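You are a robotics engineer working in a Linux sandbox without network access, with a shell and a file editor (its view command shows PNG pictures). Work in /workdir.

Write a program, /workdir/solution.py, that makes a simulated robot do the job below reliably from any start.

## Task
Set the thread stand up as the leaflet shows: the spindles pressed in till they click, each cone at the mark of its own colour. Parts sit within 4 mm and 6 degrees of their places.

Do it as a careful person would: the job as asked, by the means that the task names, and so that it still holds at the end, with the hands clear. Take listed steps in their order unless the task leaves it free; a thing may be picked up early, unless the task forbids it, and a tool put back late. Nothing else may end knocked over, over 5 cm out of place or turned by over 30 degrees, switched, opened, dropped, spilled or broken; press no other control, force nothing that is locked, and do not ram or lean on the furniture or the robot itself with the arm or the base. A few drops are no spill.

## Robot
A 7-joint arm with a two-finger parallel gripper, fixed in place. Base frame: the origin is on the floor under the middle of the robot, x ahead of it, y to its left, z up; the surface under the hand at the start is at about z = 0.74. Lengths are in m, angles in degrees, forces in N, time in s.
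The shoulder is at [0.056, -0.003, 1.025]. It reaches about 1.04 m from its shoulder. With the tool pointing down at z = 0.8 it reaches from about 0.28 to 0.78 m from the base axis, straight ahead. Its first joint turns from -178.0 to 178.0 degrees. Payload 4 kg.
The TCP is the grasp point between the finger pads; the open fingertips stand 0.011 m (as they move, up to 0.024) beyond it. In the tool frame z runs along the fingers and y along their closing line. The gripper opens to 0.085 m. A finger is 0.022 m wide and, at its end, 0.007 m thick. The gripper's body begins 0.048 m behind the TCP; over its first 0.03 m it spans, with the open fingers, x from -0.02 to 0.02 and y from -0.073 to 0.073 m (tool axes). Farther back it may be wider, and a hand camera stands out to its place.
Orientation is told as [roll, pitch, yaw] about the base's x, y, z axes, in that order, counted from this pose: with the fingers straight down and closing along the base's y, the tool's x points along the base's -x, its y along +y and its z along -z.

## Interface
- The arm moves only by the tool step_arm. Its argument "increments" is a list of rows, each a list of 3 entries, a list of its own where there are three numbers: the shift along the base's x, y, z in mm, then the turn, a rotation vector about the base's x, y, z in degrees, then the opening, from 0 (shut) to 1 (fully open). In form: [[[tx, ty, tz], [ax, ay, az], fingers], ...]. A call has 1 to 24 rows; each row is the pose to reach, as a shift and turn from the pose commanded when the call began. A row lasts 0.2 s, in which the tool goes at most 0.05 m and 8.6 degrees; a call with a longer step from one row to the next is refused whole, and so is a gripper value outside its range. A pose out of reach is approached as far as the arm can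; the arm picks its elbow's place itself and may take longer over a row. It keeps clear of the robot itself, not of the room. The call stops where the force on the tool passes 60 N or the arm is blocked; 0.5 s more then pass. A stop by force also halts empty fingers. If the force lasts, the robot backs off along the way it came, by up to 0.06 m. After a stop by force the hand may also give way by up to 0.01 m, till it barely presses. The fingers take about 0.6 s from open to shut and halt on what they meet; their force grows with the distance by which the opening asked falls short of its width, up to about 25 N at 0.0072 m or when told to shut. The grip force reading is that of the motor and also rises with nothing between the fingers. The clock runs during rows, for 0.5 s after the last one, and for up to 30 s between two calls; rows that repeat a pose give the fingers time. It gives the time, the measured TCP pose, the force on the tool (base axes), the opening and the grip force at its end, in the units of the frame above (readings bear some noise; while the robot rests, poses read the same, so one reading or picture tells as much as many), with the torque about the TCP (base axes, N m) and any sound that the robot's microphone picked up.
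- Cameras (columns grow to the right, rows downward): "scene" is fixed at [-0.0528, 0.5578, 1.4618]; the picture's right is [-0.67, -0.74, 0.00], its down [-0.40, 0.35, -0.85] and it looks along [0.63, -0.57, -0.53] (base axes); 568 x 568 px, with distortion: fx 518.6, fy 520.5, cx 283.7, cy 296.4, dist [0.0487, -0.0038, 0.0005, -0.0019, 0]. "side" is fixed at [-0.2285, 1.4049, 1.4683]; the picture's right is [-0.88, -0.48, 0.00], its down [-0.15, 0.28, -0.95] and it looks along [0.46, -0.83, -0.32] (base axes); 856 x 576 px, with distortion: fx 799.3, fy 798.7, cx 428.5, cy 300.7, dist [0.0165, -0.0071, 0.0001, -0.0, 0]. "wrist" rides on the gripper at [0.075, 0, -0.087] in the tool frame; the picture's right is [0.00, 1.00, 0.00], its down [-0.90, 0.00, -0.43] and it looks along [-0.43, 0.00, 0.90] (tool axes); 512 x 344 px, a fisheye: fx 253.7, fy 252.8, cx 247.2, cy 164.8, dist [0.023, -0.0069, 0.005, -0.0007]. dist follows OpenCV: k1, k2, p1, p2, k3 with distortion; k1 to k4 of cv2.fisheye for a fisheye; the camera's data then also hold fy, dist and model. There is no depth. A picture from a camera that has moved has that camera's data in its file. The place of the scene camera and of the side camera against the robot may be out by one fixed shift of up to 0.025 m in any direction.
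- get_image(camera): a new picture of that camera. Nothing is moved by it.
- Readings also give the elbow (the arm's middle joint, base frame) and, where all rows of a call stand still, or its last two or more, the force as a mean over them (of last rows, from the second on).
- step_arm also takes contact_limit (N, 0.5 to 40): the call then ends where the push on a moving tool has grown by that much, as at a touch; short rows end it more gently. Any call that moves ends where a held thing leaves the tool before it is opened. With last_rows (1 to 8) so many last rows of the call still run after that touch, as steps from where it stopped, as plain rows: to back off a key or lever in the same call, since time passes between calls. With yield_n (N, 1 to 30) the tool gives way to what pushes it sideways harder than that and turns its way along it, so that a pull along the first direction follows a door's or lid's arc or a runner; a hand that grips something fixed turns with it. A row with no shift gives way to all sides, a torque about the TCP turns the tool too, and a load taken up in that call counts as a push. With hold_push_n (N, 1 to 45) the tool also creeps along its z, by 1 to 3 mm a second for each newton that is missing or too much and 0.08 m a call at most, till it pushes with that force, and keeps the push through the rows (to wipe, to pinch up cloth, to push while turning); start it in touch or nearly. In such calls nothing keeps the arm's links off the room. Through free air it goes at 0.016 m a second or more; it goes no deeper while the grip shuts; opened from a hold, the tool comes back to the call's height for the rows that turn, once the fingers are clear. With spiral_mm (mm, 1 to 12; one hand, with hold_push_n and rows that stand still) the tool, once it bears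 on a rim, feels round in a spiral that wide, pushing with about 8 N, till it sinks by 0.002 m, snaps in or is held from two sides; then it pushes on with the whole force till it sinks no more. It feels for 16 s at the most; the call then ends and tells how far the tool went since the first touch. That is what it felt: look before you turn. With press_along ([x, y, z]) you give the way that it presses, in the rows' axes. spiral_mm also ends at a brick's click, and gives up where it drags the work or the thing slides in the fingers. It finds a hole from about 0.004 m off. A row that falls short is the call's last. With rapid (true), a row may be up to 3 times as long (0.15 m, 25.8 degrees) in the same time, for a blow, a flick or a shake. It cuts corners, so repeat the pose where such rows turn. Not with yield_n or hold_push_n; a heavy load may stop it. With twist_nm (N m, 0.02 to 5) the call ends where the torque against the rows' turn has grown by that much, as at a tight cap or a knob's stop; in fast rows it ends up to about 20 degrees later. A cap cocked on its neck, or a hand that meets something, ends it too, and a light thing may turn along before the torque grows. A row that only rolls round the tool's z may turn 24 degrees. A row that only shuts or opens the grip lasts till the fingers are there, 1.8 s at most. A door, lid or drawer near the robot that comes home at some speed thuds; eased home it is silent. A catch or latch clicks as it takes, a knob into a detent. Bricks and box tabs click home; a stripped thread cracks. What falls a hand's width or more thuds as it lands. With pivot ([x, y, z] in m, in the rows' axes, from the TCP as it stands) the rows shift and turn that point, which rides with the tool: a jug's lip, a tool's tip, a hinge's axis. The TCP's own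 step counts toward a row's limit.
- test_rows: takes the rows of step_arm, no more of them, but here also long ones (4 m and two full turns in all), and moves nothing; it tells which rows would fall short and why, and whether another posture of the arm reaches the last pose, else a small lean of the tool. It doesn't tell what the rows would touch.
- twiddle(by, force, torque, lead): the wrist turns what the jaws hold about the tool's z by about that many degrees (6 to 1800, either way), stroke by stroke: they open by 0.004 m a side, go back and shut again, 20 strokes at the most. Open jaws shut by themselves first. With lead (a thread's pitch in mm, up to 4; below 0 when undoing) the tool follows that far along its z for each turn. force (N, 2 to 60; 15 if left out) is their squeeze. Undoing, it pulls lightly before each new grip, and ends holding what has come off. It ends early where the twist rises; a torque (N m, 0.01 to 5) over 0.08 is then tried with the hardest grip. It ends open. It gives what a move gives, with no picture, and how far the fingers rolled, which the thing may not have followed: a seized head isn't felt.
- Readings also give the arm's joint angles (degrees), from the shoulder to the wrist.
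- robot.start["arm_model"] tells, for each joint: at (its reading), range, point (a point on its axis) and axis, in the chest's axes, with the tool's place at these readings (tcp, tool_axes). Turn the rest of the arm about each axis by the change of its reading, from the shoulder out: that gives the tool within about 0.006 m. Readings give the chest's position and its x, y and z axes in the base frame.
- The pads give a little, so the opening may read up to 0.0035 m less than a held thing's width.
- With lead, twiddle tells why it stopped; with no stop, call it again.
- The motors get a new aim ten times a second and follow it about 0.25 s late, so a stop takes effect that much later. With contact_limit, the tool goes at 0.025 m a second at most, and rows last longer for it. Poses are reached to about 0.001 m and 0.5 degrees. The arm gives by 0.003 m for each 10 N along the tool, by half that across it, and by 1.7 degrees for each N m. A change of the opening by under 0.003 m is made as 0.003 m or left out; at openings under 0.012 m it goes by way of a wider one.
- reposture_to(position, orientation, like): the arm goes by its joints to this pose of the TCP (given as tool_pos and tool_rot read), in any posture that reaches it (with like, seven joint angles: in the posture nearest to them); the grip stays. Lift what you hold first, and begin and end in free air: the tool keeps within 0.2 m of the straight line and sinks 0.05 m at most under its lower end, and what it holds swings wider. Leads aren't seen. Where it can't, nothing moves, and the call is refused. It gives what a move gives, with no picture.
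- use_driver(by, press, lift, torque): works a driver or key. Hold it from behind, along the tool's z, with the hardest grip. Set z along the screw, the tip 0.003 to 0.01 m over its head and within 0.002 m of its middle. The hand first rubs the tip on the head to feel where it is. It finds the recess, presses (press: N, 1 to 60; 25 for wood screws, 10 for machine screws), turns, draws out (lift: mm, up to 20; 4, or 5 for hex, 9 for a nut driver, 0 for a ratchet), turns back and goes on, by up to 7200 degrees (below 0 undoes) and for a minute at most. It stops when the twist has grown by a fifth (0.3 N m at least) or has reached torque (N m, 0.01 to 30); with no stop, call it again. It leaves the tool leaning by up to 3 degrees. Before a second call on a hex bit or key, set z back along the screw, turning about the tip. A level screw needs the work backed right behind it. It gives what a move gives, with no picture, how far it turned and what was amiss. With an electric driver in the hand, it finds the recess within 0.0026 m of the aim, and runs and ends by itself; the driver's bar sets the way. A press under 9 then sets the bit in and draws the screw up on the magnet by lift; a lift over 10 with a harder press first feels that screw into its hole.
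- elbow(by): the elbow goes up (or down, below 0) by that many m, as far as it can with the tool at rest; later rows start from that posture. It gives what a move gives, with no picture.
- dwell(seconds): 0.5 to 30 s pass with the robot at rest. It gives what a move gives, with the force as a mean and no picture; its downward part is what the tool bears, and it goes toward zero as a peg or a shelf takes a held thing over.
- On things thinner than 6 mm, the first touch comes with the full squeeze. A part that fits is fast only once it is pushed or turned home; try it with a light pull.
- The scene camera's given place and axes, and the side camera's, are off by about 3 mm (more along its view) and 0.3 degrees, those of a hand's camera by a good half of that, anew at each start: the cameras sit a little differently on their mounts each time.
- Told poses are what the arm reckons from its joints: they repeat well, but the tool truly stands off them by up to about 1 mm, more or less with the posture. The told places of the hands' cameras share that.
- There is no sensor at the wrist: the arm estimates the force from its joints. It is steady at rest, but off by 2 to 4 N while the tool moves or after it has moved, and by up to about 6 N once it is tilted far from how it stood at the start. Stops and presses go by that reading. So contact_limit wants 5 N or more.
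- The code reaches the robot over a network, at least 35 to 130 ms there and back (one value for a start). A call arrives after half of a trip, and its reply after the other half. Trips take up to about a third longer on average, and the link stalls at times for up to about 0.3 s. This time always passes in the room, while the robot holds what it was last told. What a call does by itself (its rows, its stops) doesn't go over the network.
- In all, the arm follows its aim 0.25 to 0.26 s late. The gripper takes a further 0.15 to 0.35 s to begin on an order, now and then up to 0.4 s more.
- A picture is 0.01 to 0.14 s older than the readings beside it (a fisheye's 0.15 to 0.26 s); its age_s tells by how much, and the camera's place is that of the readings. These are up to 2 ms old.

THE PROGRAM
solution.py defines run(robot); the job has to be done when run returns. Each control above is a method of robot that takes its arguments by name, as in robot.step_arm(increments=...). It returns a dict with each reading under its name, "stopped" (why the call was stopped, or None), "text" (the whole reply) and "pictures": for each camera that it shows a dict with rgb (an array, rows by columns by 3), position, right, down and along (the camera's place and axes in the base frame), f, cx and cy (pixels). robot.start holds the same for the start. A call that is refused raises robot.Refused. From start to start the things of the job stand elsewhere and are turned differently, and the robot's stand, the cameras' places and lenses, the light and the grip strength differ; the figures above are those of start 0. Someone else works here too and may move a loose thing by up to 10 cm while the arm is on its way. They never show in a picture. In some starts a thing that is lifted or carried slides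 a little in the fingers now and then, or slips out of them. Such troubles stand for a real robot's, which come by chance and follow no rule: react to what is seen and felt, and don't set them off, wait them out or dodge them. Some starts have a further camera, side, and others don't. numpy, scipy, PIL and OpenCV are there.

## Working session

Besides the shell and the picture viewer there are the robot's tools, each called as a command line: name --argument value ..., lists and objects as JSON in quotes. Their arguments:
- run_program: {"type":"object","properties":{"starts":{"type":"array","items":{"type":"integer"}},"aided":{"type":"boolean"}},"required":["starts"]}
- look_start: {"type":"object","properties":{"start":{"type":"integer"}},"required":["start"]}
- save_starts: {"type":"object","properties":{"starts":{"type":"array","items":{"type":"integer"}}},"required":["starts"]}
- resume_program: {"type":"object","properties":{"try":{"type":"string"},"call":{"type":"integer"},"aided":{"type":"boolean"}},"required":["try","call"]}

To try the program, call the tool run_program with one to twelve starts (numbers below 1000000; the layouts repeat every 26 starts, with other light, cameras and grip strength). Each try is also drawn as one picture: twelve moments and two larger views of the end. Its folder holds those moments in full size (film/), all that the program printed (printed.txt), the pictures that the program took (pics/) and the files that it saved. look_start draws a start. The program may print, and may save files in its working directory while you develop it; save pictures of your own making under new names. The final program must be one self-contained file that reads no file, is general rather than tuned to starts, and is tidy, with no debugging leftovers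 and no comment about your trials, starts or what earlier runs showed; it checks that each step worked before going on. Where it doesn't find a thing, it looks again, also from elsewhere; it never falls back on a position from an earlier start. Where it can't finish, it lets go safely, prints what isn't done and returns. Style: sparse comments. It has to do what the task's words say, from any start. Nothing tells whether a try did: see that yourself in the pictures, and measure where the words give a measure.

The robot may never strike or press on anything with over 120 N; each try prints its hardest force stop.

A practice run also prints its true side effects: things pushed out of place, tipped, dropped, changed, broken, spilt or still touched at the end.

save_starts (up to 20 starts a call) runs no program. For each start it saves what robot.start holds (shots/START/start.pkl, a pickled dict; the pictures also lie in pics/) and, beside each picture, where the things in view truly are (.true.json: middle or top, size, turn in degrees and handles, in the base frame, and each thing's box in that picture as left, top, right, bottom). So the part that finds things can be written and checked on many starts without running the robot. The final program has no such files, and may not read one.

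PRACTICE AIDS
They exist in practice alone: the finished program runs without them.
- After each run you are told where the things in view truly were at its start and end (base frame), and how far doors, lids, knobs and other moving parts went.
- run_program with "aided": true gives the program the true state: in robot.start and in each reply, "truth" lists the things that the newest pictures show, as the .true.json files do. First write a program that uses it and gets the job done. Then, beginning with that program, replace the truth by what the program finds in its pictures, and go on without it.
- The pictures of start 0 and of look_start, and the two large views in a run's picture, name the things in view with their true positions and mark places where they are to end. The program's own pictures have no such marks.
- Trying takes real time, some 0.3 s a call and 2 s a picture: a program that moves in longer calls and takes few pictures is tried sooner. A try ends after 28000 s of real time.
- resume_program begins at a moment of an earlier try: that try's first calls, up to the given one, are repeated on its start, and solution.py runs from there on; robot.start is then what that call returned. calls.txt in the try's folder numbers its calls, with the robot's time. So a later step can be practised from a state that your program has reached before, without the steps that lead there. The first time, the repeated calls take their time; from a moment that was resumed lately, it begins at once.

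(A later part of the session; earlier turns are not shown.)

View /workdir/v/a.png

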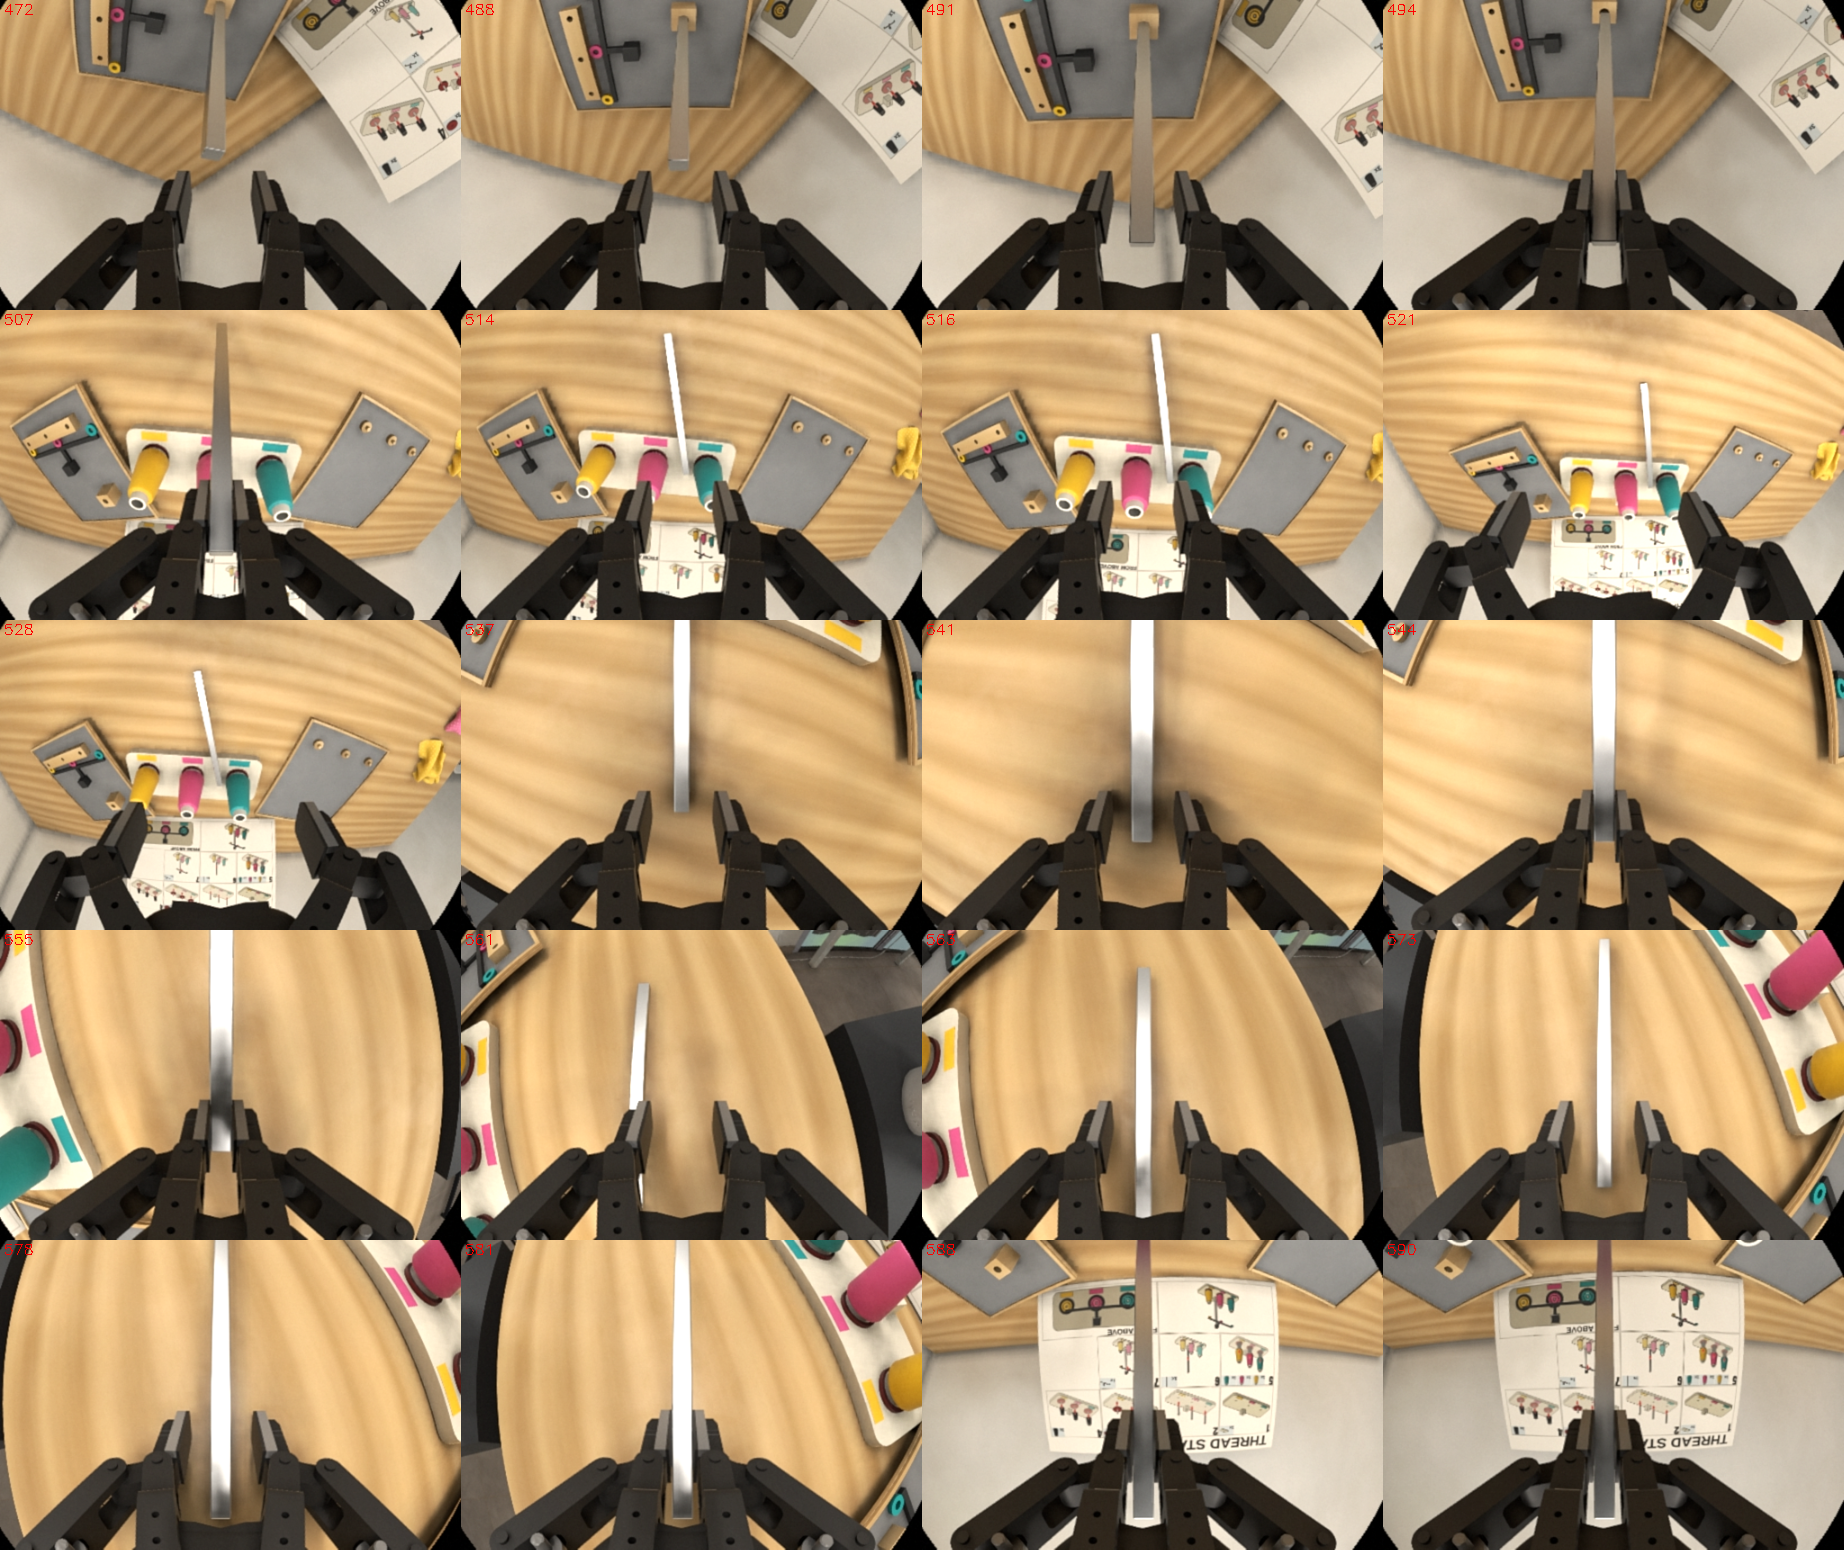

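```bash
cd /workdir && wc -l src/*.py && ls runs | tail -20 && cat dev/m2.py && cat dev/build.sh
```

```text
  130 src/10_geometry.py
  141 src/20_view.py
  115 src/30_shapes.py
  127 src/40_fitting.py
  191 src/50_finding.py
  117 src/60_arm.py
  149 src/70_planning.py
   98 src/75_choices.py
  189 src/80_bench.py
  192 src/85_hand.py
  382 src/90_job.py
 1831 total
027_start269
027_start274
027_start277
027_start280
027_start281
028_start269
029_start269
030_start269
031_start312
031_start313
031_start315
031_start318
031_start320
031_start321
031_start324
031_start326
031_start327
031_start329
031_start330
031_start332
# m2.py run scale ncols n.. : montage of a run's raw wrist pictures
import sys,cv2,numpy as np
run,sc,nc=sys.argv[1],float(sys.argv[2]),int(sys.argv[3]); ims=[]
for n in sys.argv[4:]:
    im=cv2.imread(f'/workdir/runs/{run}/pics/{int(n):03d}_wrist.png'); im=cv2.resize(cv2.convertScaleAbs(im,alpha=1.3),None,fx=sc,fy=sc); cv2.putText(im,n,(3,14),0,.5,(0,0,255),1); ims.append(im)
while len(ims)%nc: ims.append(ims[0]*0)
cv2.imwrite('/workdir/v/a.png',np.vstack([np.hstack(ims[r:r+nc]) for r in range(0,len(ims),nc)]))
#!/bin/sh
cd /workdir
if [ "$1" = final ]; then cat src/*.py > solution.py; else cat src/*.py dev/debug.py ${1:+dev/x_$1.py} > solution.py; fi
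python3 -c "import ast;ast.parse(open('solution.py').read())" && wc -l solution.py
```

```bash
cd /workdir && cat solution.py | sed -n 1,700p
```

```text
"""Sets up the thread stand: spindles, felt pads, cone holders, cones, mast and thread guide."""
import collections
import contextlib
import copy
import functools
import itertools

import cv2
import numpy as np
from scipy.spatial.transform import Rotation

TABLE = 0.74
EX, EY, UP = np.eye(3)
TOOL_DOWN = np.diag([-1.0, 1.0, -1.0])


def unit(v):
    v = np.asarray(v, float)
    return v / (np.linalg.norm(v, axis=-1, keepdims=True) + 1e-12)


def norm(v):
    return float(np.linalg.norm(v))


def turn(rotvec):
    return Rotation.from_rotvec(rotvec).as_matrix()


def rotvec(R):
    return Rotation.from_matrix(R).as_rotvec()


def rot_z(degrees):
    c, s = np.cos(np.radians(degrees)), np.sin(np.radians(degrees))
    return np.array([[c, -s, 0], [s, c, 0], [0, 0, 1]])


def rot_y(degrees):
    c, s = np.cos(np.radians(degrees)), np.sin(np.radians(degrees))
    return np.array([[c, 0, s], [0, 1, 0], [-s, 0, c]])


def heading(v):
    return float(np.degrees(np.arctan2(v[1], v[0])))


def angle(a, b):
    return float(np.degrees(np.arccos(np.clip(unit(a) @ unit(b), -1, 1))))


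def wrap(degrees, period=360):
    return (degrees + period / 2) % period - period / 2


def align(a, b):
    """The shortest rotation that takes direction a to direction b."""
    return turn(unit(np.cross(a, b)) * np.radians(angle(a, b)))


def tool_rotation(yaw, lean):
    """Fingers lean from straight down toward yaw; for lean > 0 the camera is below them."""
    return rot_z(yaw) @ rot_y(-lean) @ TOOL_DOWN


class Pose:
    def __init__(self, p, R=np.eye(3)):
        self.p, self.R = np.array(p, float), np.array(R, float)

    def __matmul__(self, other):
        if isinstance(other, Pose):
            return Pose(self.p + self.R @ other.p, self.R @ other.R)
        return np.asarray(other, float) @ self.R.T + self.p

    def inverse(self):
        return Pose(-self.R.T @ self.p, self.R.T)

    def shifted(self, by):
        return Pose(self.p + by, self.R)

    def at_height(self, z):
        return Pose([self.p[0], self.p[1], z], self.R)

    def levelled(self):
        return Pose(self.p, rot_z(self.yaw))

    @property
    def axis(self):
        return self.R[:, 2]

    @property
    def yaw(self):
        return heading(self.R[:, 0])

    @property
    def tilt(self):
        return angle(self.axis, UP)


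def aimed_at(point, yaw, lean, distance):
    R = tool_rotation(yaw, lean)
    return Pose(point - distance * R[:, 2], R)


def fingertip(gap):
    """How far the fingertips stand beyond the TCP at this opening."""
    return float(np.interp(gap, [0.02, 0.04, 0.06, 0.085], [0.024, 0.0222, 0.0187, 0.011]))


def finger_boxes(gap):
    """Convex pieces of both fingers as corner points in the tool frame."""
    y, z = gap / 2, fingertip(gap)
    pieces = [(0.011, [(y, z), (y + 0.007, z), (y + 0.008, z - 0.038), (y, z - 0.038)]),
              (0.008, [(y + 0.007, z - 0.017), (y + 0.014, z - 0.021), (y + 0.017, z - 0.04), (y + 0.007, z - 0.04)]),
              (0.0135, [(y + 0.002, z - 0.038), (y + 0.016, z - 0.038), (y + 0.033, z - 0.051), (y + 0.03, z - 0.061),
                        (y + 0.002, z - 0.05)]),
              (0.0195, [(y + 0.001, z - 0.042), (y + 0.013, z - 0.04), (0.021, -0.079), (0.006, -0.079)]),
              (0.0135, [(y + 0.021, z - 0.05), (y + 0.033, z - 0.052), (0.071, -0.085), (0.04, -0.09)])]
    return [np.array([(sx * x, side * a, b) for a, b in section for sx in (-1, 1)])
            for x, section in pieces for side in (-1, 1)]


def filled(corners):
    """Points along all lines between the corners."""
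    share = np.linspace(0, 1, 7)[:, None, None, None]
    return (share * corners[:, None] + (1 - share) * corners[None]).reshape(-1, 3)


def thinned(points, spacing):
    return points[np.unique(np.round(points / spacing), axis=0, return_index=True)[1]]


def ramp(x, low, high):
    return np.clip((x - low) / (high - low), 0, 1)


def sample(image, uv):
    uv = uv.astype(np.float32)
    return cv2.remap(image, uv[..., 0], uv[..., 1], cv2.INTER_LINEAR, borderMode=cv2.BORDER_CONSTANT)


class Lens:
    """What is learnt about the hand camera: its true seat on the hand and its colour cast."""

    def __init__(self):
        self.mount = np.zeros(6)
        self.balance = np.ones(3, np.float32)

    def whiten(self, views):
        """Takes the palest pixels, those of the base and the leaflet, to be white."""
        pixels = np.vstack([view.shot["rgb"].reshape(-1, 3) for view in views])
        pixels = pixels[pixels.max(1) < 250]
        white = pixels[pixels[:, 2] >= np.percentile(pixels[:, 2], 96)].mean(0)
        self.balance = (white.mean() / white).astype(np.float32)
        for view in views:
            view.refresh()


class View:
    """A picture of the hand camera with its geometry and its colour maps."""

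    def __init__(self, shot, lens, tool, gap):
        self.shot, self.lens, self.tool, self.gap = shot, lens, tool, gap
        u, _, vt = np.linalg.svd(np.array([shot["right"], shot["down"], shot["along"]], float).T)
        self.told = Pose(shot["position"], u @ vt)
        self.focal = np.array([shot["f"], shot.get("fy", shot["f"])])
        self.centre = np.array([shot["cx"], shot["cy"]])
        self.k = np.array(shot["dist"], float)
        self.refresh()

    def place(self):
        self.eye = self.told @ Pose(self.lens.mount[:3], turn(self.lens.mount[3:]))

    def refresh(self):
        self.place()
        self.rgb = cv2.GaussianBlur(self.shot["rgb"].astype(np.float32) * self.lens.balance / 255, (0, 0), 0.6)
        self.free = self.unmasked()
        self.level = float(np.percentile(self.rgb.max(2)[self.free > 0], 60))
        self.hsv = cv2.cvtColor(self.rgb, cv2.COLOR_RGB2HSV)
        self.maps = {}

    def stretch(self, t):
        k, t2 = self.k, t * t
        return 1 + t2 * (k[0] + t2 * (k[1] + t2 * (k[2] + t2 * k[3])))

    def project(self, points):
        q = (points - self.eye.p) @ self.eye.R
        r = np.hypot(q[..., 0], q[..., 1]) + 1e-12
        t = np.minimum(np.arctan2(r, q[..., 2]), 1.5)
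        return q[..., :2] * (t * self.stretch(t) / r)[..., None] * self.focal + self.centre

    def ray(self, uv):
        m = (np.asarray(uv, float) - self.centre) / self.focal
        t = d = np.linalg.norm(m, axis=-1) + 1e-12
        for _ in range(6):
            t = d / self.stretch(t)
        return np.concatenate([m * (np.sin(t) / d)[..., None], np.cos(t)[..., None]], -1) @ self.eye.R.T

    def hit(self, uv, z):
        ray = self.ray(uv)
        return self.eye.p + ray * ((z - self.eye.p[2]) / np.minimum(ray[..., 2], -1e-3))[..., None]

    def pixel_size(self, point):
        return norm(point - self.eye.p) / self.focal[0]

    def sees(self, points):
        return sample(self.free, self.project(np.atleast_2d(points))[None])[0] > 0.99

    def unmasked(self):
        """1 where the picture shows the room rather than the hand or the lens's rim."""
        h, w = self.shot["rgb"].shape[:2]
        mask = np.zeros((h, w), np.uint8)
        cv2.circle(mask, tuple(int(c) for c in self.centre), int(1.08 * self.focal[0]), 1, -1)
        palm = np.array(list(itertools.product((-0.02, 0.02), (-0.045, 0.045), (-0.064, -0.075))))
        return self.blanked(mask, [self.tool @ filled(corners) for corners in finger_boxes(self.gap) + [palm]], 3)

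    def blanked(self, mask, bodies, rim):
        for points in bodies:
            cv2.fillConvexPoly(mask, cv2.convexHull(np.round(self.project(points)).astype(np.int32)), 0)
        return cv2.erode(mask, np.ones((rim, rim), np.uint8)).astype(np.float32)

    def beside(self, things):
        """A copy of this view that shows nothing where these things are."""
        bodies = [points[self.sees(points)] for points in (pose @ shape.skin for shape, pose in things)]
        view = copy.copy(self)
        view.free, view.maps = self.free * self.blanked(np.ones(self.free.shape, np.uint8), filter(len, bodies), 9), {}
        return view

    def paint(self, name):
        """How surely each pixel has this colour, from 0 to 1."""
        if name not in self.maps:
            hue, sat, val = self.hsv[..., 0], self.hsv[..., 1], self.hsv[..., 2] / self.level
            if name == "black":
                sure = ramp(val, 0.55, 0.38) * ramp(sat * val, 0.17, 0.12)
            elif name == "vivid":
                sure = ramp(sat, 0.25, 0.4)
            elif name in ("metal", "bright"):
                sure = ramp(sat * val, 0.31, 0.22) * ramp(val, 0.25, 0.4)
            elif name == "white":
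                sure = ramp(val, 0.55, 0.7) * ramp(sat, 0.28, 0.18)
            else:
                middle, spread, pale = HUES[name]
                sure = ramp(np.abs(wrap(hue - middle)), spread + 2.5, spread - 2.5) * ramp(sat, pale - 0.08, pale + 0.08)
                sure *= ramp(val, 0.1, 0.16)
            self.maps[name] = (sure * self.free).astype(np.float32)
        return self.maps[name]

    def grain(self):
        """Strength and direction of the picture's edges, as the two parts of the doubled angle."""
        if "grain" not in self.maps:
            gx, gy = (cv2.Sobel(self.rgb, -1, *d) / 4 for d in ((1, 0), (0, 1)))
            terms = [cv2.GaussianBlur(t.sum(2), (0, 0), 0.8) for t in (gx * gx - gy * gy, 2 * gx * gy, gx * gx + gy * gy)]
            faint = 0.08 * (self.rgb.mean(2) + 0.2 * self.level)
            self.maps["grain"] = np.dstack(terms[:2]) * (self.free / (terms[2] + faint ** 2))[..., None]
        return self.maps["grain"]

    def blobs(self, name, z, least, most):
        """Places at height z of the patches of one colour whose area lies between least and most."""
        mask = cv2.morphologyEx((self.paint(name) > 0.5).astype(np.uint8), cv2.MORPH_OPEN, np.ones((2, 2), np.uint8))
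        _, _, stats, middles = cv2.connectedComponentsWithStats(mask)
        places = self.hit(middles[1:] - 0.5, z)
        areas = stats[1:, cv2.CC_STAT_AREA] * (np.linalg.norm(places - self.eye.p, axis=1) / self.focal[0]) ** 2
        return [p for p, a in zip(places, areas) if least < a < most and on_table(p)]


HUES = {"teal": (185, 25, 0.25), "pink": (332, 17, 0.27), "red": (359, 13, 0.25), "yellow": (52, 13.5, 0.45),
        "brass": (45, 11, 0.55)}


def on_table(p):
    return (0.18 < p[..., 0]) & (np.hypot(p[..., 0], p[..., 1]) < 1.0)


class Solid:
    """A box with rounded corners, a cylinder or a frustum that stands along z."""

    def __init__(self, paint, z, radius=0.0, half=(0.0, 0.0), at=(0.0, 0.0), hollow=False, rims=(True, True)):
        self.paint, self.z, self.hollow, self.rims = paint, z, hollow, rims
        self.radius = np.broadcast_to(radius, 2).astype(float)
        self.half, self.at = np.array(half, float), np.array(at, float)

    def distance(self, points):
        low, high = self.z
        z = points[..., 2]
        q = np.abs(points[..., :2] - self.at) - self.half
        side = np.linalg.norm(np.maximum(q, 0), axis=-1) + np.minimum(q.max(-1), 0) - np.interp(z, self.z, self.radius)
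        end = np.maximum(low - z, z - high) - (0.001 if self.hollow else 0)
        return np.hypot(np.maximum(side, 0), np.maximum(end, 0)) + np.minimum(np.maximum(side, end), 0)

    def ring(self, end):
        r = self.radius[end]
        arc = np.linspace(0, 90, 1 if r == 0 else 7) if self.half.any() else np.arange(0, 90, 7.5)
        corners = [self.half * sign + r * rot_z(90 * k + a)[:2, 0]
                   for k, sign in enumerate(((1, 1), (-1, 1), (-1, -1), (1, -1))) for a in arc]
        return np.column_stack([corners + self.at, np.full(len(corners), self.z[end])])

    def edges(self):
        """Rows of point, stretch of edge, the normals of the two faces that meet there, and whether it is sharp."""
        rings = self.ring(0), self.ring(1)
        walls = unit(np.cross(np.roll(rings[0], -1, 0) - rings[0], rings[1] - rings[0])) * (-1 if self.hollow else 1)
        lines = [(a, b, wall, cap, True) for ring, cap, shown in zip(rings, (-UP, UP), self.rims) if shown
                 for a, b, wall in zip(ring, np.roll(ring, -1, 0), walls)]
        if self.z[1] - self.z[0] > 0.004 and not self.hollow:
            lines += [(a, b, one, other, one @ other < 0.5) for a, b, one, other in zip(*rings, walls, np.roll(walls, 1, 0))]
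        rows = []
        for a, b, one, other, sharp in lines:
            n = int(np.clip(norm(b - a) / 0.003 + 0.37, 1, 40))
            rows += [np.r_[a + (b - a) * (i + 0.5) / n, (b - a) / n, one, other, sharp] for i in range(n)]
        return np.array(rows)


def patch(paint, z, radius=0.0, half=(0.0, 0.0), at=(0.0, 0.0)):
    """A mark or a blind hole on an upper face."""
    return Solid(paint, (z - 1e-4, z), radius, half, at, rims=(False, True))


class Shape:
    def __init__(self, *solids, squash=1.0):
        self.scale = np.array([1, squash, 1])
        self.solids = [solid for solid in solids if solid.z[1] - solid.z[0] > 0.001]
        edges = [solid.edges() for solid in solids]
        self.paints = np.repeat([solid.paint for solid in solids], [len(e) for e in edges])
        self.edges = np.vstack(edges)
        self.edges[:, :6] *= np.tile(self.scale, 2)
        self.height = max(solid.z[1] for solid in solids)
        self.middle = np.array([0, 0, self.height / 2])
        self.size = np.linalg.norm(self.edges[:, :3] - self.middle, axis=1).max()
        self.skin = thinned(self.edges[:, :3], 0.008)

    def distance(self, points):
        points = points / self.scale
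        d = np.min([s.distance(points) for s in self.solids if not s.hollow], axis=0)
        return np.max([d] + [-s.distance(points) for s in self.solids if s.hollow], axis=0)

    def hides(self, points, eye):
        """Whether this shape stands between the points and the eye, all in its own frame."""
        ways = unit(eye - points)
        abreast = ((self.middle - points) * ways).sum(1)
        near = np.linalg.norm(points + ways * abreast[:, None] - self.middle, axis=1) < self.size
        steps = np.maximum(abreast[near] - self.size, 0)[:, None] + np.geomspace(0.001, min(2 * self.size, 0.2), 24)
        near[near] = (self.distance(points[near, None] + ways[near, None] * steps[..., None]) < -0.0003).any(1)
        return near


COLOURS = ("yellow", "pink", "teal")
SLOTS = (-0.1, 0.0, 0.1)
PLATE, MARK_X, SOCKET_X, SOCKET_TOP, EYE_X = 0.02, -0.039, 0.06, 0.047, -0.058
UPPER, LOWER = dict(rims=(False, True)), dict(rims=(True, False))

BASE = Shape(Solid("white", (0, PLATE), 0.02, (0.0449, 0.1298), (0.014, 0), **UPPER),
             Solid("any", (PLATE, SOCKET_TOP), half=(0.0137, 0.0137), at=(SOCKET_X, 0), **UPPER),
             patch("dark", SOCKET_TOP, half=(0.0064, 0.0064), at=(SOCKET_X, 0)),
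             *[patch("dark", PLATE, 0.00455, at=(0, y)) for y in SLOTS],
             *[patch("vivid", PLATE, half=(0.008, 0.022), at=(MARK_X, y)) for y in SLOTS])
SPINDLE = Shape(Solid("brass", (0, 0.004), (0.003, 0.0044), **LOWER), Solid("brass", (0.004, 0.014), 0.0044, **UPPER),
                Solid("metal", (0.014, 0.0926), 0.0044, **UPPER), Solid("any", (0.0926, 0.094), (0.0044, 0.0033), **UPPER))
< truncated lines 357-406 >
...", "vivid"))
    return places, uv, across, 10 * np.linalg.norm(along, axis=1), np.where(rim[i] | flat, shape.paints[i], "crease")


def find_edges(view, uv, across, paints, reach, keep=4):
    """The strongest colour steps along each normal that suit the paint: offsets in pixels and strengths."""
    steps = np.arange(-reach - 3, reach + 3.1, 0.5)
    lines = uv[:, None] + steps[:, None] * across[:, None]
    along = across[:, None, ::-1] * (1, -1)
    before, middle, after = (sample(view.rgb, lines + a * along) for a in (-1.2, 0, 1.2))
    colour = (before + middle + after) / 3
    grey = colour.mean(-1) + 0.2 * view.level
    for paint in set(paints) & set(COLOURS):
        i = paints == paint
        own = unit(np.tensordot(sample(view.paint(paint), lines[i]), colour[i], 2))
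        colour[i] = 1.5 * colour[i] - 1.1 * (colour[i] @ own)[..., None] * own
    step = np.linalg.norm(colour[:, 7:-3] - colour[:, 3:-7], axis=-1)
    peak = (step[:, 1:-1] >= step[:, :-2]) & (step[:, 1:-1] > step[:, 2:])
    at = steps[6:-6] + 0.25 * (step[:, 2:] - step[:, :-2]) / np.maximum(2 * step[:, 1:-1] - step[:, 2:] - step[:, :-2], 1e-6)
    contrast = (step[:, 1:-1] / grey[:, 6:-6]) ** 2
    skew = (np.linalg.norm(after - before, axis=-1)[:, 6:-6] / grey[:, 6:-6]) ** 2
    strength = peak * contrast / (contrast + 3 * skew + 0.08 ** 2) * (sample(view.free, lines)[:, 6:-6] > 0.99)
    deep, inner, outer = np.s_[:, :-12], np.s_[:, 2:-10], np.s_[:, 10:-2]
    for paint in set(paints) - {"any", "crease"}:
        i = paints == paint
        if paint in ("dark", "black"):
            strength[i] *= ramp(grey[i][outer] / grey[i][inner], 1.0, 1.15)
        if paint == "bright":
            strength[i] *= ramp(grey[i][inner] / grey[i][outer], 1.0, 1.15)
        if paint != "dark":
            sure = sample(view.paint(paint), lines[i])
            lead = np.maximum(sure[deep], sure[inner]) - {"black": 0.3, "metal": 0, "bright": 0}.get(paint, 0.9) * sure[outer]
            strength[i] *= 0.05 + 0.95 * np.clip(1.5 * lead, 0, 1)
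    order = np.argsort(-strength * np.exp(-0.5 * (steps[6:-6] / reach) ** 2), axis=1)[:, :keep]
    return np.take_along_axis(at, order, 1), np.take_along_axis(strength, order, 1)


def best_shift(slope, at, strength, weight, prior, blur):
    """The change of the unknowns, in standard deviations, that lays most of the outline on edges."""
    def match(u, width):
        miss = at - (u @ slope.T)[..., None]
        return miss, strength * np.exp(-0.5 * (miss / width) ** 2)

    def merit(u, width):
        return np.log1p(match(u, width)[1].max(-1) / 0.1) @ weight - 0.5 * ((u + prior) ** 2).sum(1)

    u = np.zeros((1, len(prior)))
    if blur > 2:
        tries = np.vstack([u, np.random.default_rng(0).normal(size=(300, len(prior)))])
        u = np.vstack([u, tries[np.argsort(-merit(tries, blur))[:12]]])
    for width in np.geomspace(blur, 1, 9):
        miss, like = match(u, width)
        share = like / (like.sum(-1, keepdims=True) + 0.1) * weight[:, None] / width ** 2
        stiffness = (share.sum(-1)[:, None] * slope.T) @ slope + np.eye(len(prior))
        u = u + np.linalg.solve(stiffness, ((share * miss).sum(-1) @ slope - u - prior)[..., None])[..., 0]
    u = u[np.argmax(merit(u, 1))]
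    return u, match(u, 1.3)[1].max(-1)


class Fit:
    """The pose of a shape that best suits the edges in some views, and the share of its outline that they bear out."""

    def __init__(self, shape, guess, views, shift, tilt, axes=np.eye(3), pivot=None, screens=(), lens=None, rounds=3):
        self.pose, self.support, self.lengths, self.by_view = guess, 0.0, np.zeros(len(views)), np.zeros(len(views))
        pivot = guess @ shape.middle if pivot is None else pivot
        spread = np.r_[np.broadcast_to(shift, 3), np.radians(np.broadcast_to(tilt, 3))]
        if lens:
            spread, mount = np.r_[spread, [0.003] * 3, [0.005] * 3], lens.mount.copy()
        u = np.zeros(len(spread))
        for number in range(rounds):
            centre = pivot + axes @ (u * spread)[:3]
            rows = [self.measure(shape, view, screens, spread, axes, centre, number) for view in views]
            if not any(rows):
                return
            slope, at, strength, length, across = (np.concatenate(column) for column in zip(*filter(None, rows)))
            blur = np.clip(np.median(np.linalg.norm(slope, axis=1)) / 3, 2.01, 5) if number == 0 else 2
            change, agree = best_shift(slope, at, strength, length / 10, u, blur)
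            u += change
            R = turn(axes @ (u * spread)[3:6])
            self.pose = Pose(pivot + axes @ (u * spread)[:3] + R @ (guess.p - pivot), R @ guess.R)
            if lens:
                lens.mount = mount + (u * spread)[6:]
                for view in views:
                    view.place()
        owner = np.repeat(range(len(views)), [len(row[0]) if row else 0 for row in rows])
        self.lengths = np.bincount(owner, length, len(views))
        for i, total in enumerate(self.lengths + 10):
            mine = length * (owner == i)
            share = agree @ mine / total
            self.by_view[i] = max(0, share - norm((agree - share) * mine @ across) / total)
        self.support = float(self.by_view @ self.lengths / self.lengths.sum())

    @property
    def proof(self):
        """Support that a single picture cannot give by chance."""
        return (self.support + sorted([0, 0, *self.by_view])[-2]) / 2

    def measure(self, shape, view, screens, spread, axes, pivot, number):
        places, uv, across, length, paints = outline(shape, self.pose, view, screens)
        if len(places) < 3:
            return None
        pull = np.stack([((view.project(places + 1e-4 * e) - uv) * across).sum(1) for e in np.eye(3)], 1) / 1e-4
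        slope = np.hstack([pull @ axes, np.cross(places - pivot, pull) @ axes,
                           -pull @ view.eye.R, -np.cross(places - view.eye.p, pull) @ view.eye.R])[:, :len(spread)] * spread
        reach = np.clip(2.5 * np.linalg.norm(slope, axis=1).max(), 4, 40 if number == 0 else 8 if number == 1 else 4)
        at, strength = find_edges(view, uv, across, paints, round(reach))
        noise = np.hypot(0.5, 0.00025 * np.linalg.norm(pull, axis=1))[:, None]
        return slope / noise, at / noise, strength, np.minimum(length, 8) * np.where(paints == "crease", 0.3, 1), across


class Part:
    """A part of the kit, with its pose where that is known and the place where it was last."""

    def __init__(self, kind, shape, colour=None):
        self.kind, self.shape, self.colour = kind, shape, colour
        self.pose = self.hint = None
        self.tries, self.cramped, self.shunned = 0, 0, []

    @property
    def name(self):
        return f"{self.colour} {self.kind}" if self.colour else self.kind

    @property
    def middle(self):
        return self.pose @ self.shape.middle

    @property
    def round(self):
        return self.kind not in ("mast", "guide")

    @property
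    def rod(self):
        return self.kind in LYING


def resting(shape, middle, tilt, toward, level=TABLE + 0.003):
    """A shape with its top tipped toward a heading, lying on the level under the given place."""
    R = rot_z(toward) @ rot_y(tilt)
    p = middle - R @ shape.middle
    return Pose([p[0], p[1], level - (shape.skin @ R.T)[:, 2].min()], R)


def refit(part, guess, views, shift, tilt, screens=()):
    """Fits a part near a guess; what is nearly upright is taken to stand, and a fallen mast to lie on a face."""
    own = 0.01 if part.round else 4
    if part.rod and guess.tilt > 45:
        guess = Pose(guess.p, rot_z(heading(guess.axis)) @ rot_y(guess.tilt))
        fits = [Fit(shape, guess, views, shift, (tilt, tilt, own / 8), guess.R, screens=screens, rounds=4)
                for shape in LYING[part.kind]]
        return max(fits, key=lambda fit: fit.proof)
    fit = Fit(part.shape, guess, views, shift, (tilt, tilt, own), guess.R, screens=screens)
    if fit.support and fit.pose.tilt < 4 and part.kind != "pad":
        R = align(fit.pose.axis, UP) @ fit.pose.R
        upright = Pose(fit.pose @ part.shape.middle - R @ part.shape.middle, R)
        again = Fit(part.shape, upright, views, 0.0015, (0.5, 0.5, own), upright.R, screens=screens, rounds=2)
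        return again if again.support > fit.support - 0.03 else fit
    return fit


def nearest(views, point):
    return sorted(views, key=lambda view: view.pixel_size(point))[:4]


def distinct(places, apart):
    kept = []
    for p in places:
        if all(norm((p - q)[:2]) > apart for q in kept):
            kept.append(p)
    return kept


def rows_of_three(views, z, least, most):
    """Guesses at a thing with three coloured spots in a row: the middle spot's place and the row's heading."""
    guesses = []
    for view in views:
        spots = [(colour, p) for colour in COLOURS for p in view.blobs(colour, z, least, most)]
        for (one, a), (other, b) in itertools.permutations(spots, 2):
            if one != other and abs(norm(a - b) - 0.1) < 0.012:
                third = any(norm(2 * b - a - p) < 0.02 for _, p in spots)
                guesses.append((not third, Pose(b, rot_z(heading(b - a) - 90))))
                guesses.append((True, Pose(a, rot_z(heading(b - a) - 90))))
    kept = []
    for _, pose in sorted(guesses, key=lambda guess: guess[0]):
        if all(norm(pose.p - other.p) > 0.015 or abs(wrap(pose.yaw - other.yaw)) > 15 for other in kept):
            kept.append(pose)
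    return kept[:16]


def find_base(views, screens=()):
    best = None
    for row in rows_of_three(views, TABLE + PLATE, 2.5e-4, 1.2e-3):
        guess = Pose(row @ [-MARK_X, 0, -PLATE], row.R)
        fit = Fit(BASE, guess, views, (0.005, 0.005, 0.002), (0.2, 0.2, 2), screens=screens)
        if fit.support > 0.3 and (best is None or fit.support > best.support):
            best = fit
    return best and best.pose.levelled().at_height(TABLE)


def find_leaflet(base, views):
    """The leaflet leans behind the stand; the hand has to keep clear of it."""
    fits = [Fit(LEAFLET, base @ Pose([x, y, 0.005], rot_y(30)), views, (0.015, 0.015, 0.002), (0.3, 2, 3))
            for x in (0.15, 0.18) for y in np.linspace(-0.08, 0.08, 5)]
    return max(fits, key=lambda fit: fit.support).pose


def mark_colours(base, views):
    spots = [base @ [[MARK_X, y + step, PLATE] for step in (-0.012, 0, 0.012)] for y in SLOTS]
    seen = [{colour: sum(sample(v.paint(colour), v.project(points)[None]).sum() for v in views) for colour in COLOURS}
            for points in spots]
    return max(itertools.permutations(COLOURS), key=lambda order: sum(s[c] for s, c in zip(seen, order)))


def ridges(views, points, axis, radius):
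    """How much it looks as if a metal rod ran through each point along the axis."""
    total = seen = 0
    for view in views:
        side = radius * unit(np.cross(axis, points - view.eye.p))
        left, right = view.project(points - side), view.project(points + side)
        x, y = np.moveaxis(unit(right - left), -1, 0)
        across = np.dstack([x * x - y * y, 2 * x * y])
        edge = np.minimum(*[(sample(view.grain(), uv) * across).sum(-1) for uv in (left, right)])
        metal = sample(view.paint("metal"), (left + right) / 2)
        total, seen = total + metal * np.maximum(edge, -0.1), seen + sample(view.free, left) * sample(view.free, right)
    return (total / (seen + 1)).astype(np.float32)


def peaks(score, count):
    top = np.argwhere((score == cv2.dilate(score, np.ones((9, 9), np.uint8))) & (score > 0.03))
    return [tuple(i) for i in top[np.argsort(-score[tuple(top.T)])[:count]]]


GRID = 0.0025


def table_grid(z):
    x, y = np.meshgrid(np.arange(0.3, 0.86, GRID), np.arange(-0.72, 0.56, GRID), indexing="ij")
    return np.dstack([x, y, np.full(x.shape, z)])


def standing_rods(shape, radius, views, count):
    heights = np.linspace(TABLE + 0.045, TABLE + shape.height - 0.005, 7)
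    score = np.mean([ridges(views, table_grid(z), UP, radius) for z in heights], axis=0)
    grid = table_grid(TABLE + 0.006)
    return [Pose(grid[i]) for i in peaks(score, count)]


def lying_rods(shape, radius, views, count):
    grid, scores = table_grid(TABLE + 0.008), []
    reach = int(0.45 * shape.height / GRID)
    headings = np.arange(0, 180, 3)
    for toward in headings:
        way = rot_z(toward) @ EX
        if toward % 15 == 0:
            ridge = ridges(views, grid, rot_z(toward + 6) @ EX, radius)
        line = np.zeros((2 * reach + 1,) * 2, np.float32)
        cv2.line(line, *[tuple(int(round(reach * (1 + k * c))) for c in way[1::-1]) for k in (-1, 1)], 1)
        scores.append(cv2.filter2D(ridge, -1, line / line.sum()))
    best = np.argmax(scores, axis=0)
    return [(grid[i], headings[best[i]]) for i in peaks(np.max(scores, axis=0), count)]


def guesses(part, views, thorough):
    """Poses worth trying for a part, with the doubt in their place and tilt: first as it usually stands, then fallen."""
    shape = part.shape

    def spots(paint, z, least, most, apart):
        return distinct([p for view in views for p in view.blobs(paint, z, least, most)], apart)

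    def tipped(tilts, step, doubt):
        return [(tilt, toward, doubt) for tilt in tilts for toward in range(0, 360, step)]

    if part.kind == "guide":
        heights, tilts, doubt = ((0.03, 0.065, 0.13), (0, 60, 120, 180), 12) if thorough else ((0.01,), (0, -171), 3)
        return [(row @ Pose([0, 0, 0], rot_y(tilt)) @ Pose([-EYE_X, 0, -0.005]), 0.008, doubt)
                for z in heights for row in rows_of_three(views, TABLE + z, 8e-5, 7e-4) for tilt in tilts]
    if part.kind == "mast" and not thorough:
        return [(pose @ Pose([0, 0, 0], rot_z(yaw)), 0.003, 1)
                for pose in standing_rods(shape, 0.0065, views, 12) for yaw in (-30, 0, 30)]
    if part.kind == "mast":
        return [(resting(shape, middle, tilt, toward), (0.006, 0.004, 0.02), 4)
                for middle, toward in lying_rods(shape, 0.0065, views, 10) for tilt in (90, 82, 98)]
    if part.kind == "spindle" and not thorough:
        return [(pose, 0.003, 1) for pose in standing_rods(shape, 0.0044, views, 70)]
    if part.kind == "spindle":
        return [(resting(shape, tip + rot_z(a) @ [0.04, 0, 0], tilt, a), 0.005, doubt)
                for tip in spots("brass", TABLE + 0.008, 3e-5, 2.5e-4, 0.012)
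                for tilt, a, doubt in tipped((90, 70, 110), 20, 6)]
    if part.kind == "pad":
        seeds = spots("red", TABLE + 0.015, 3e-4, 4e-3, 0.015)
        if not thorough:
            return [(Pose(p), 0.006, 4) for p in seeds]
        return [(resting(shape, p, tilt, a), 0.008, doubt) for p in seeds for tilt, a, doubt in tipped((25, 60), 60, 15)]
    if part.kind == "holder":
        seeds = spots("black", TABLE + 0.022, 3e-4, 3e-3, 0.015)
        stances = tipped((95,), 30, 10) + tipped((30, 62, 130), 45, 14) if thorough else [(0, 0, 8), (180, 0, 8)]
```

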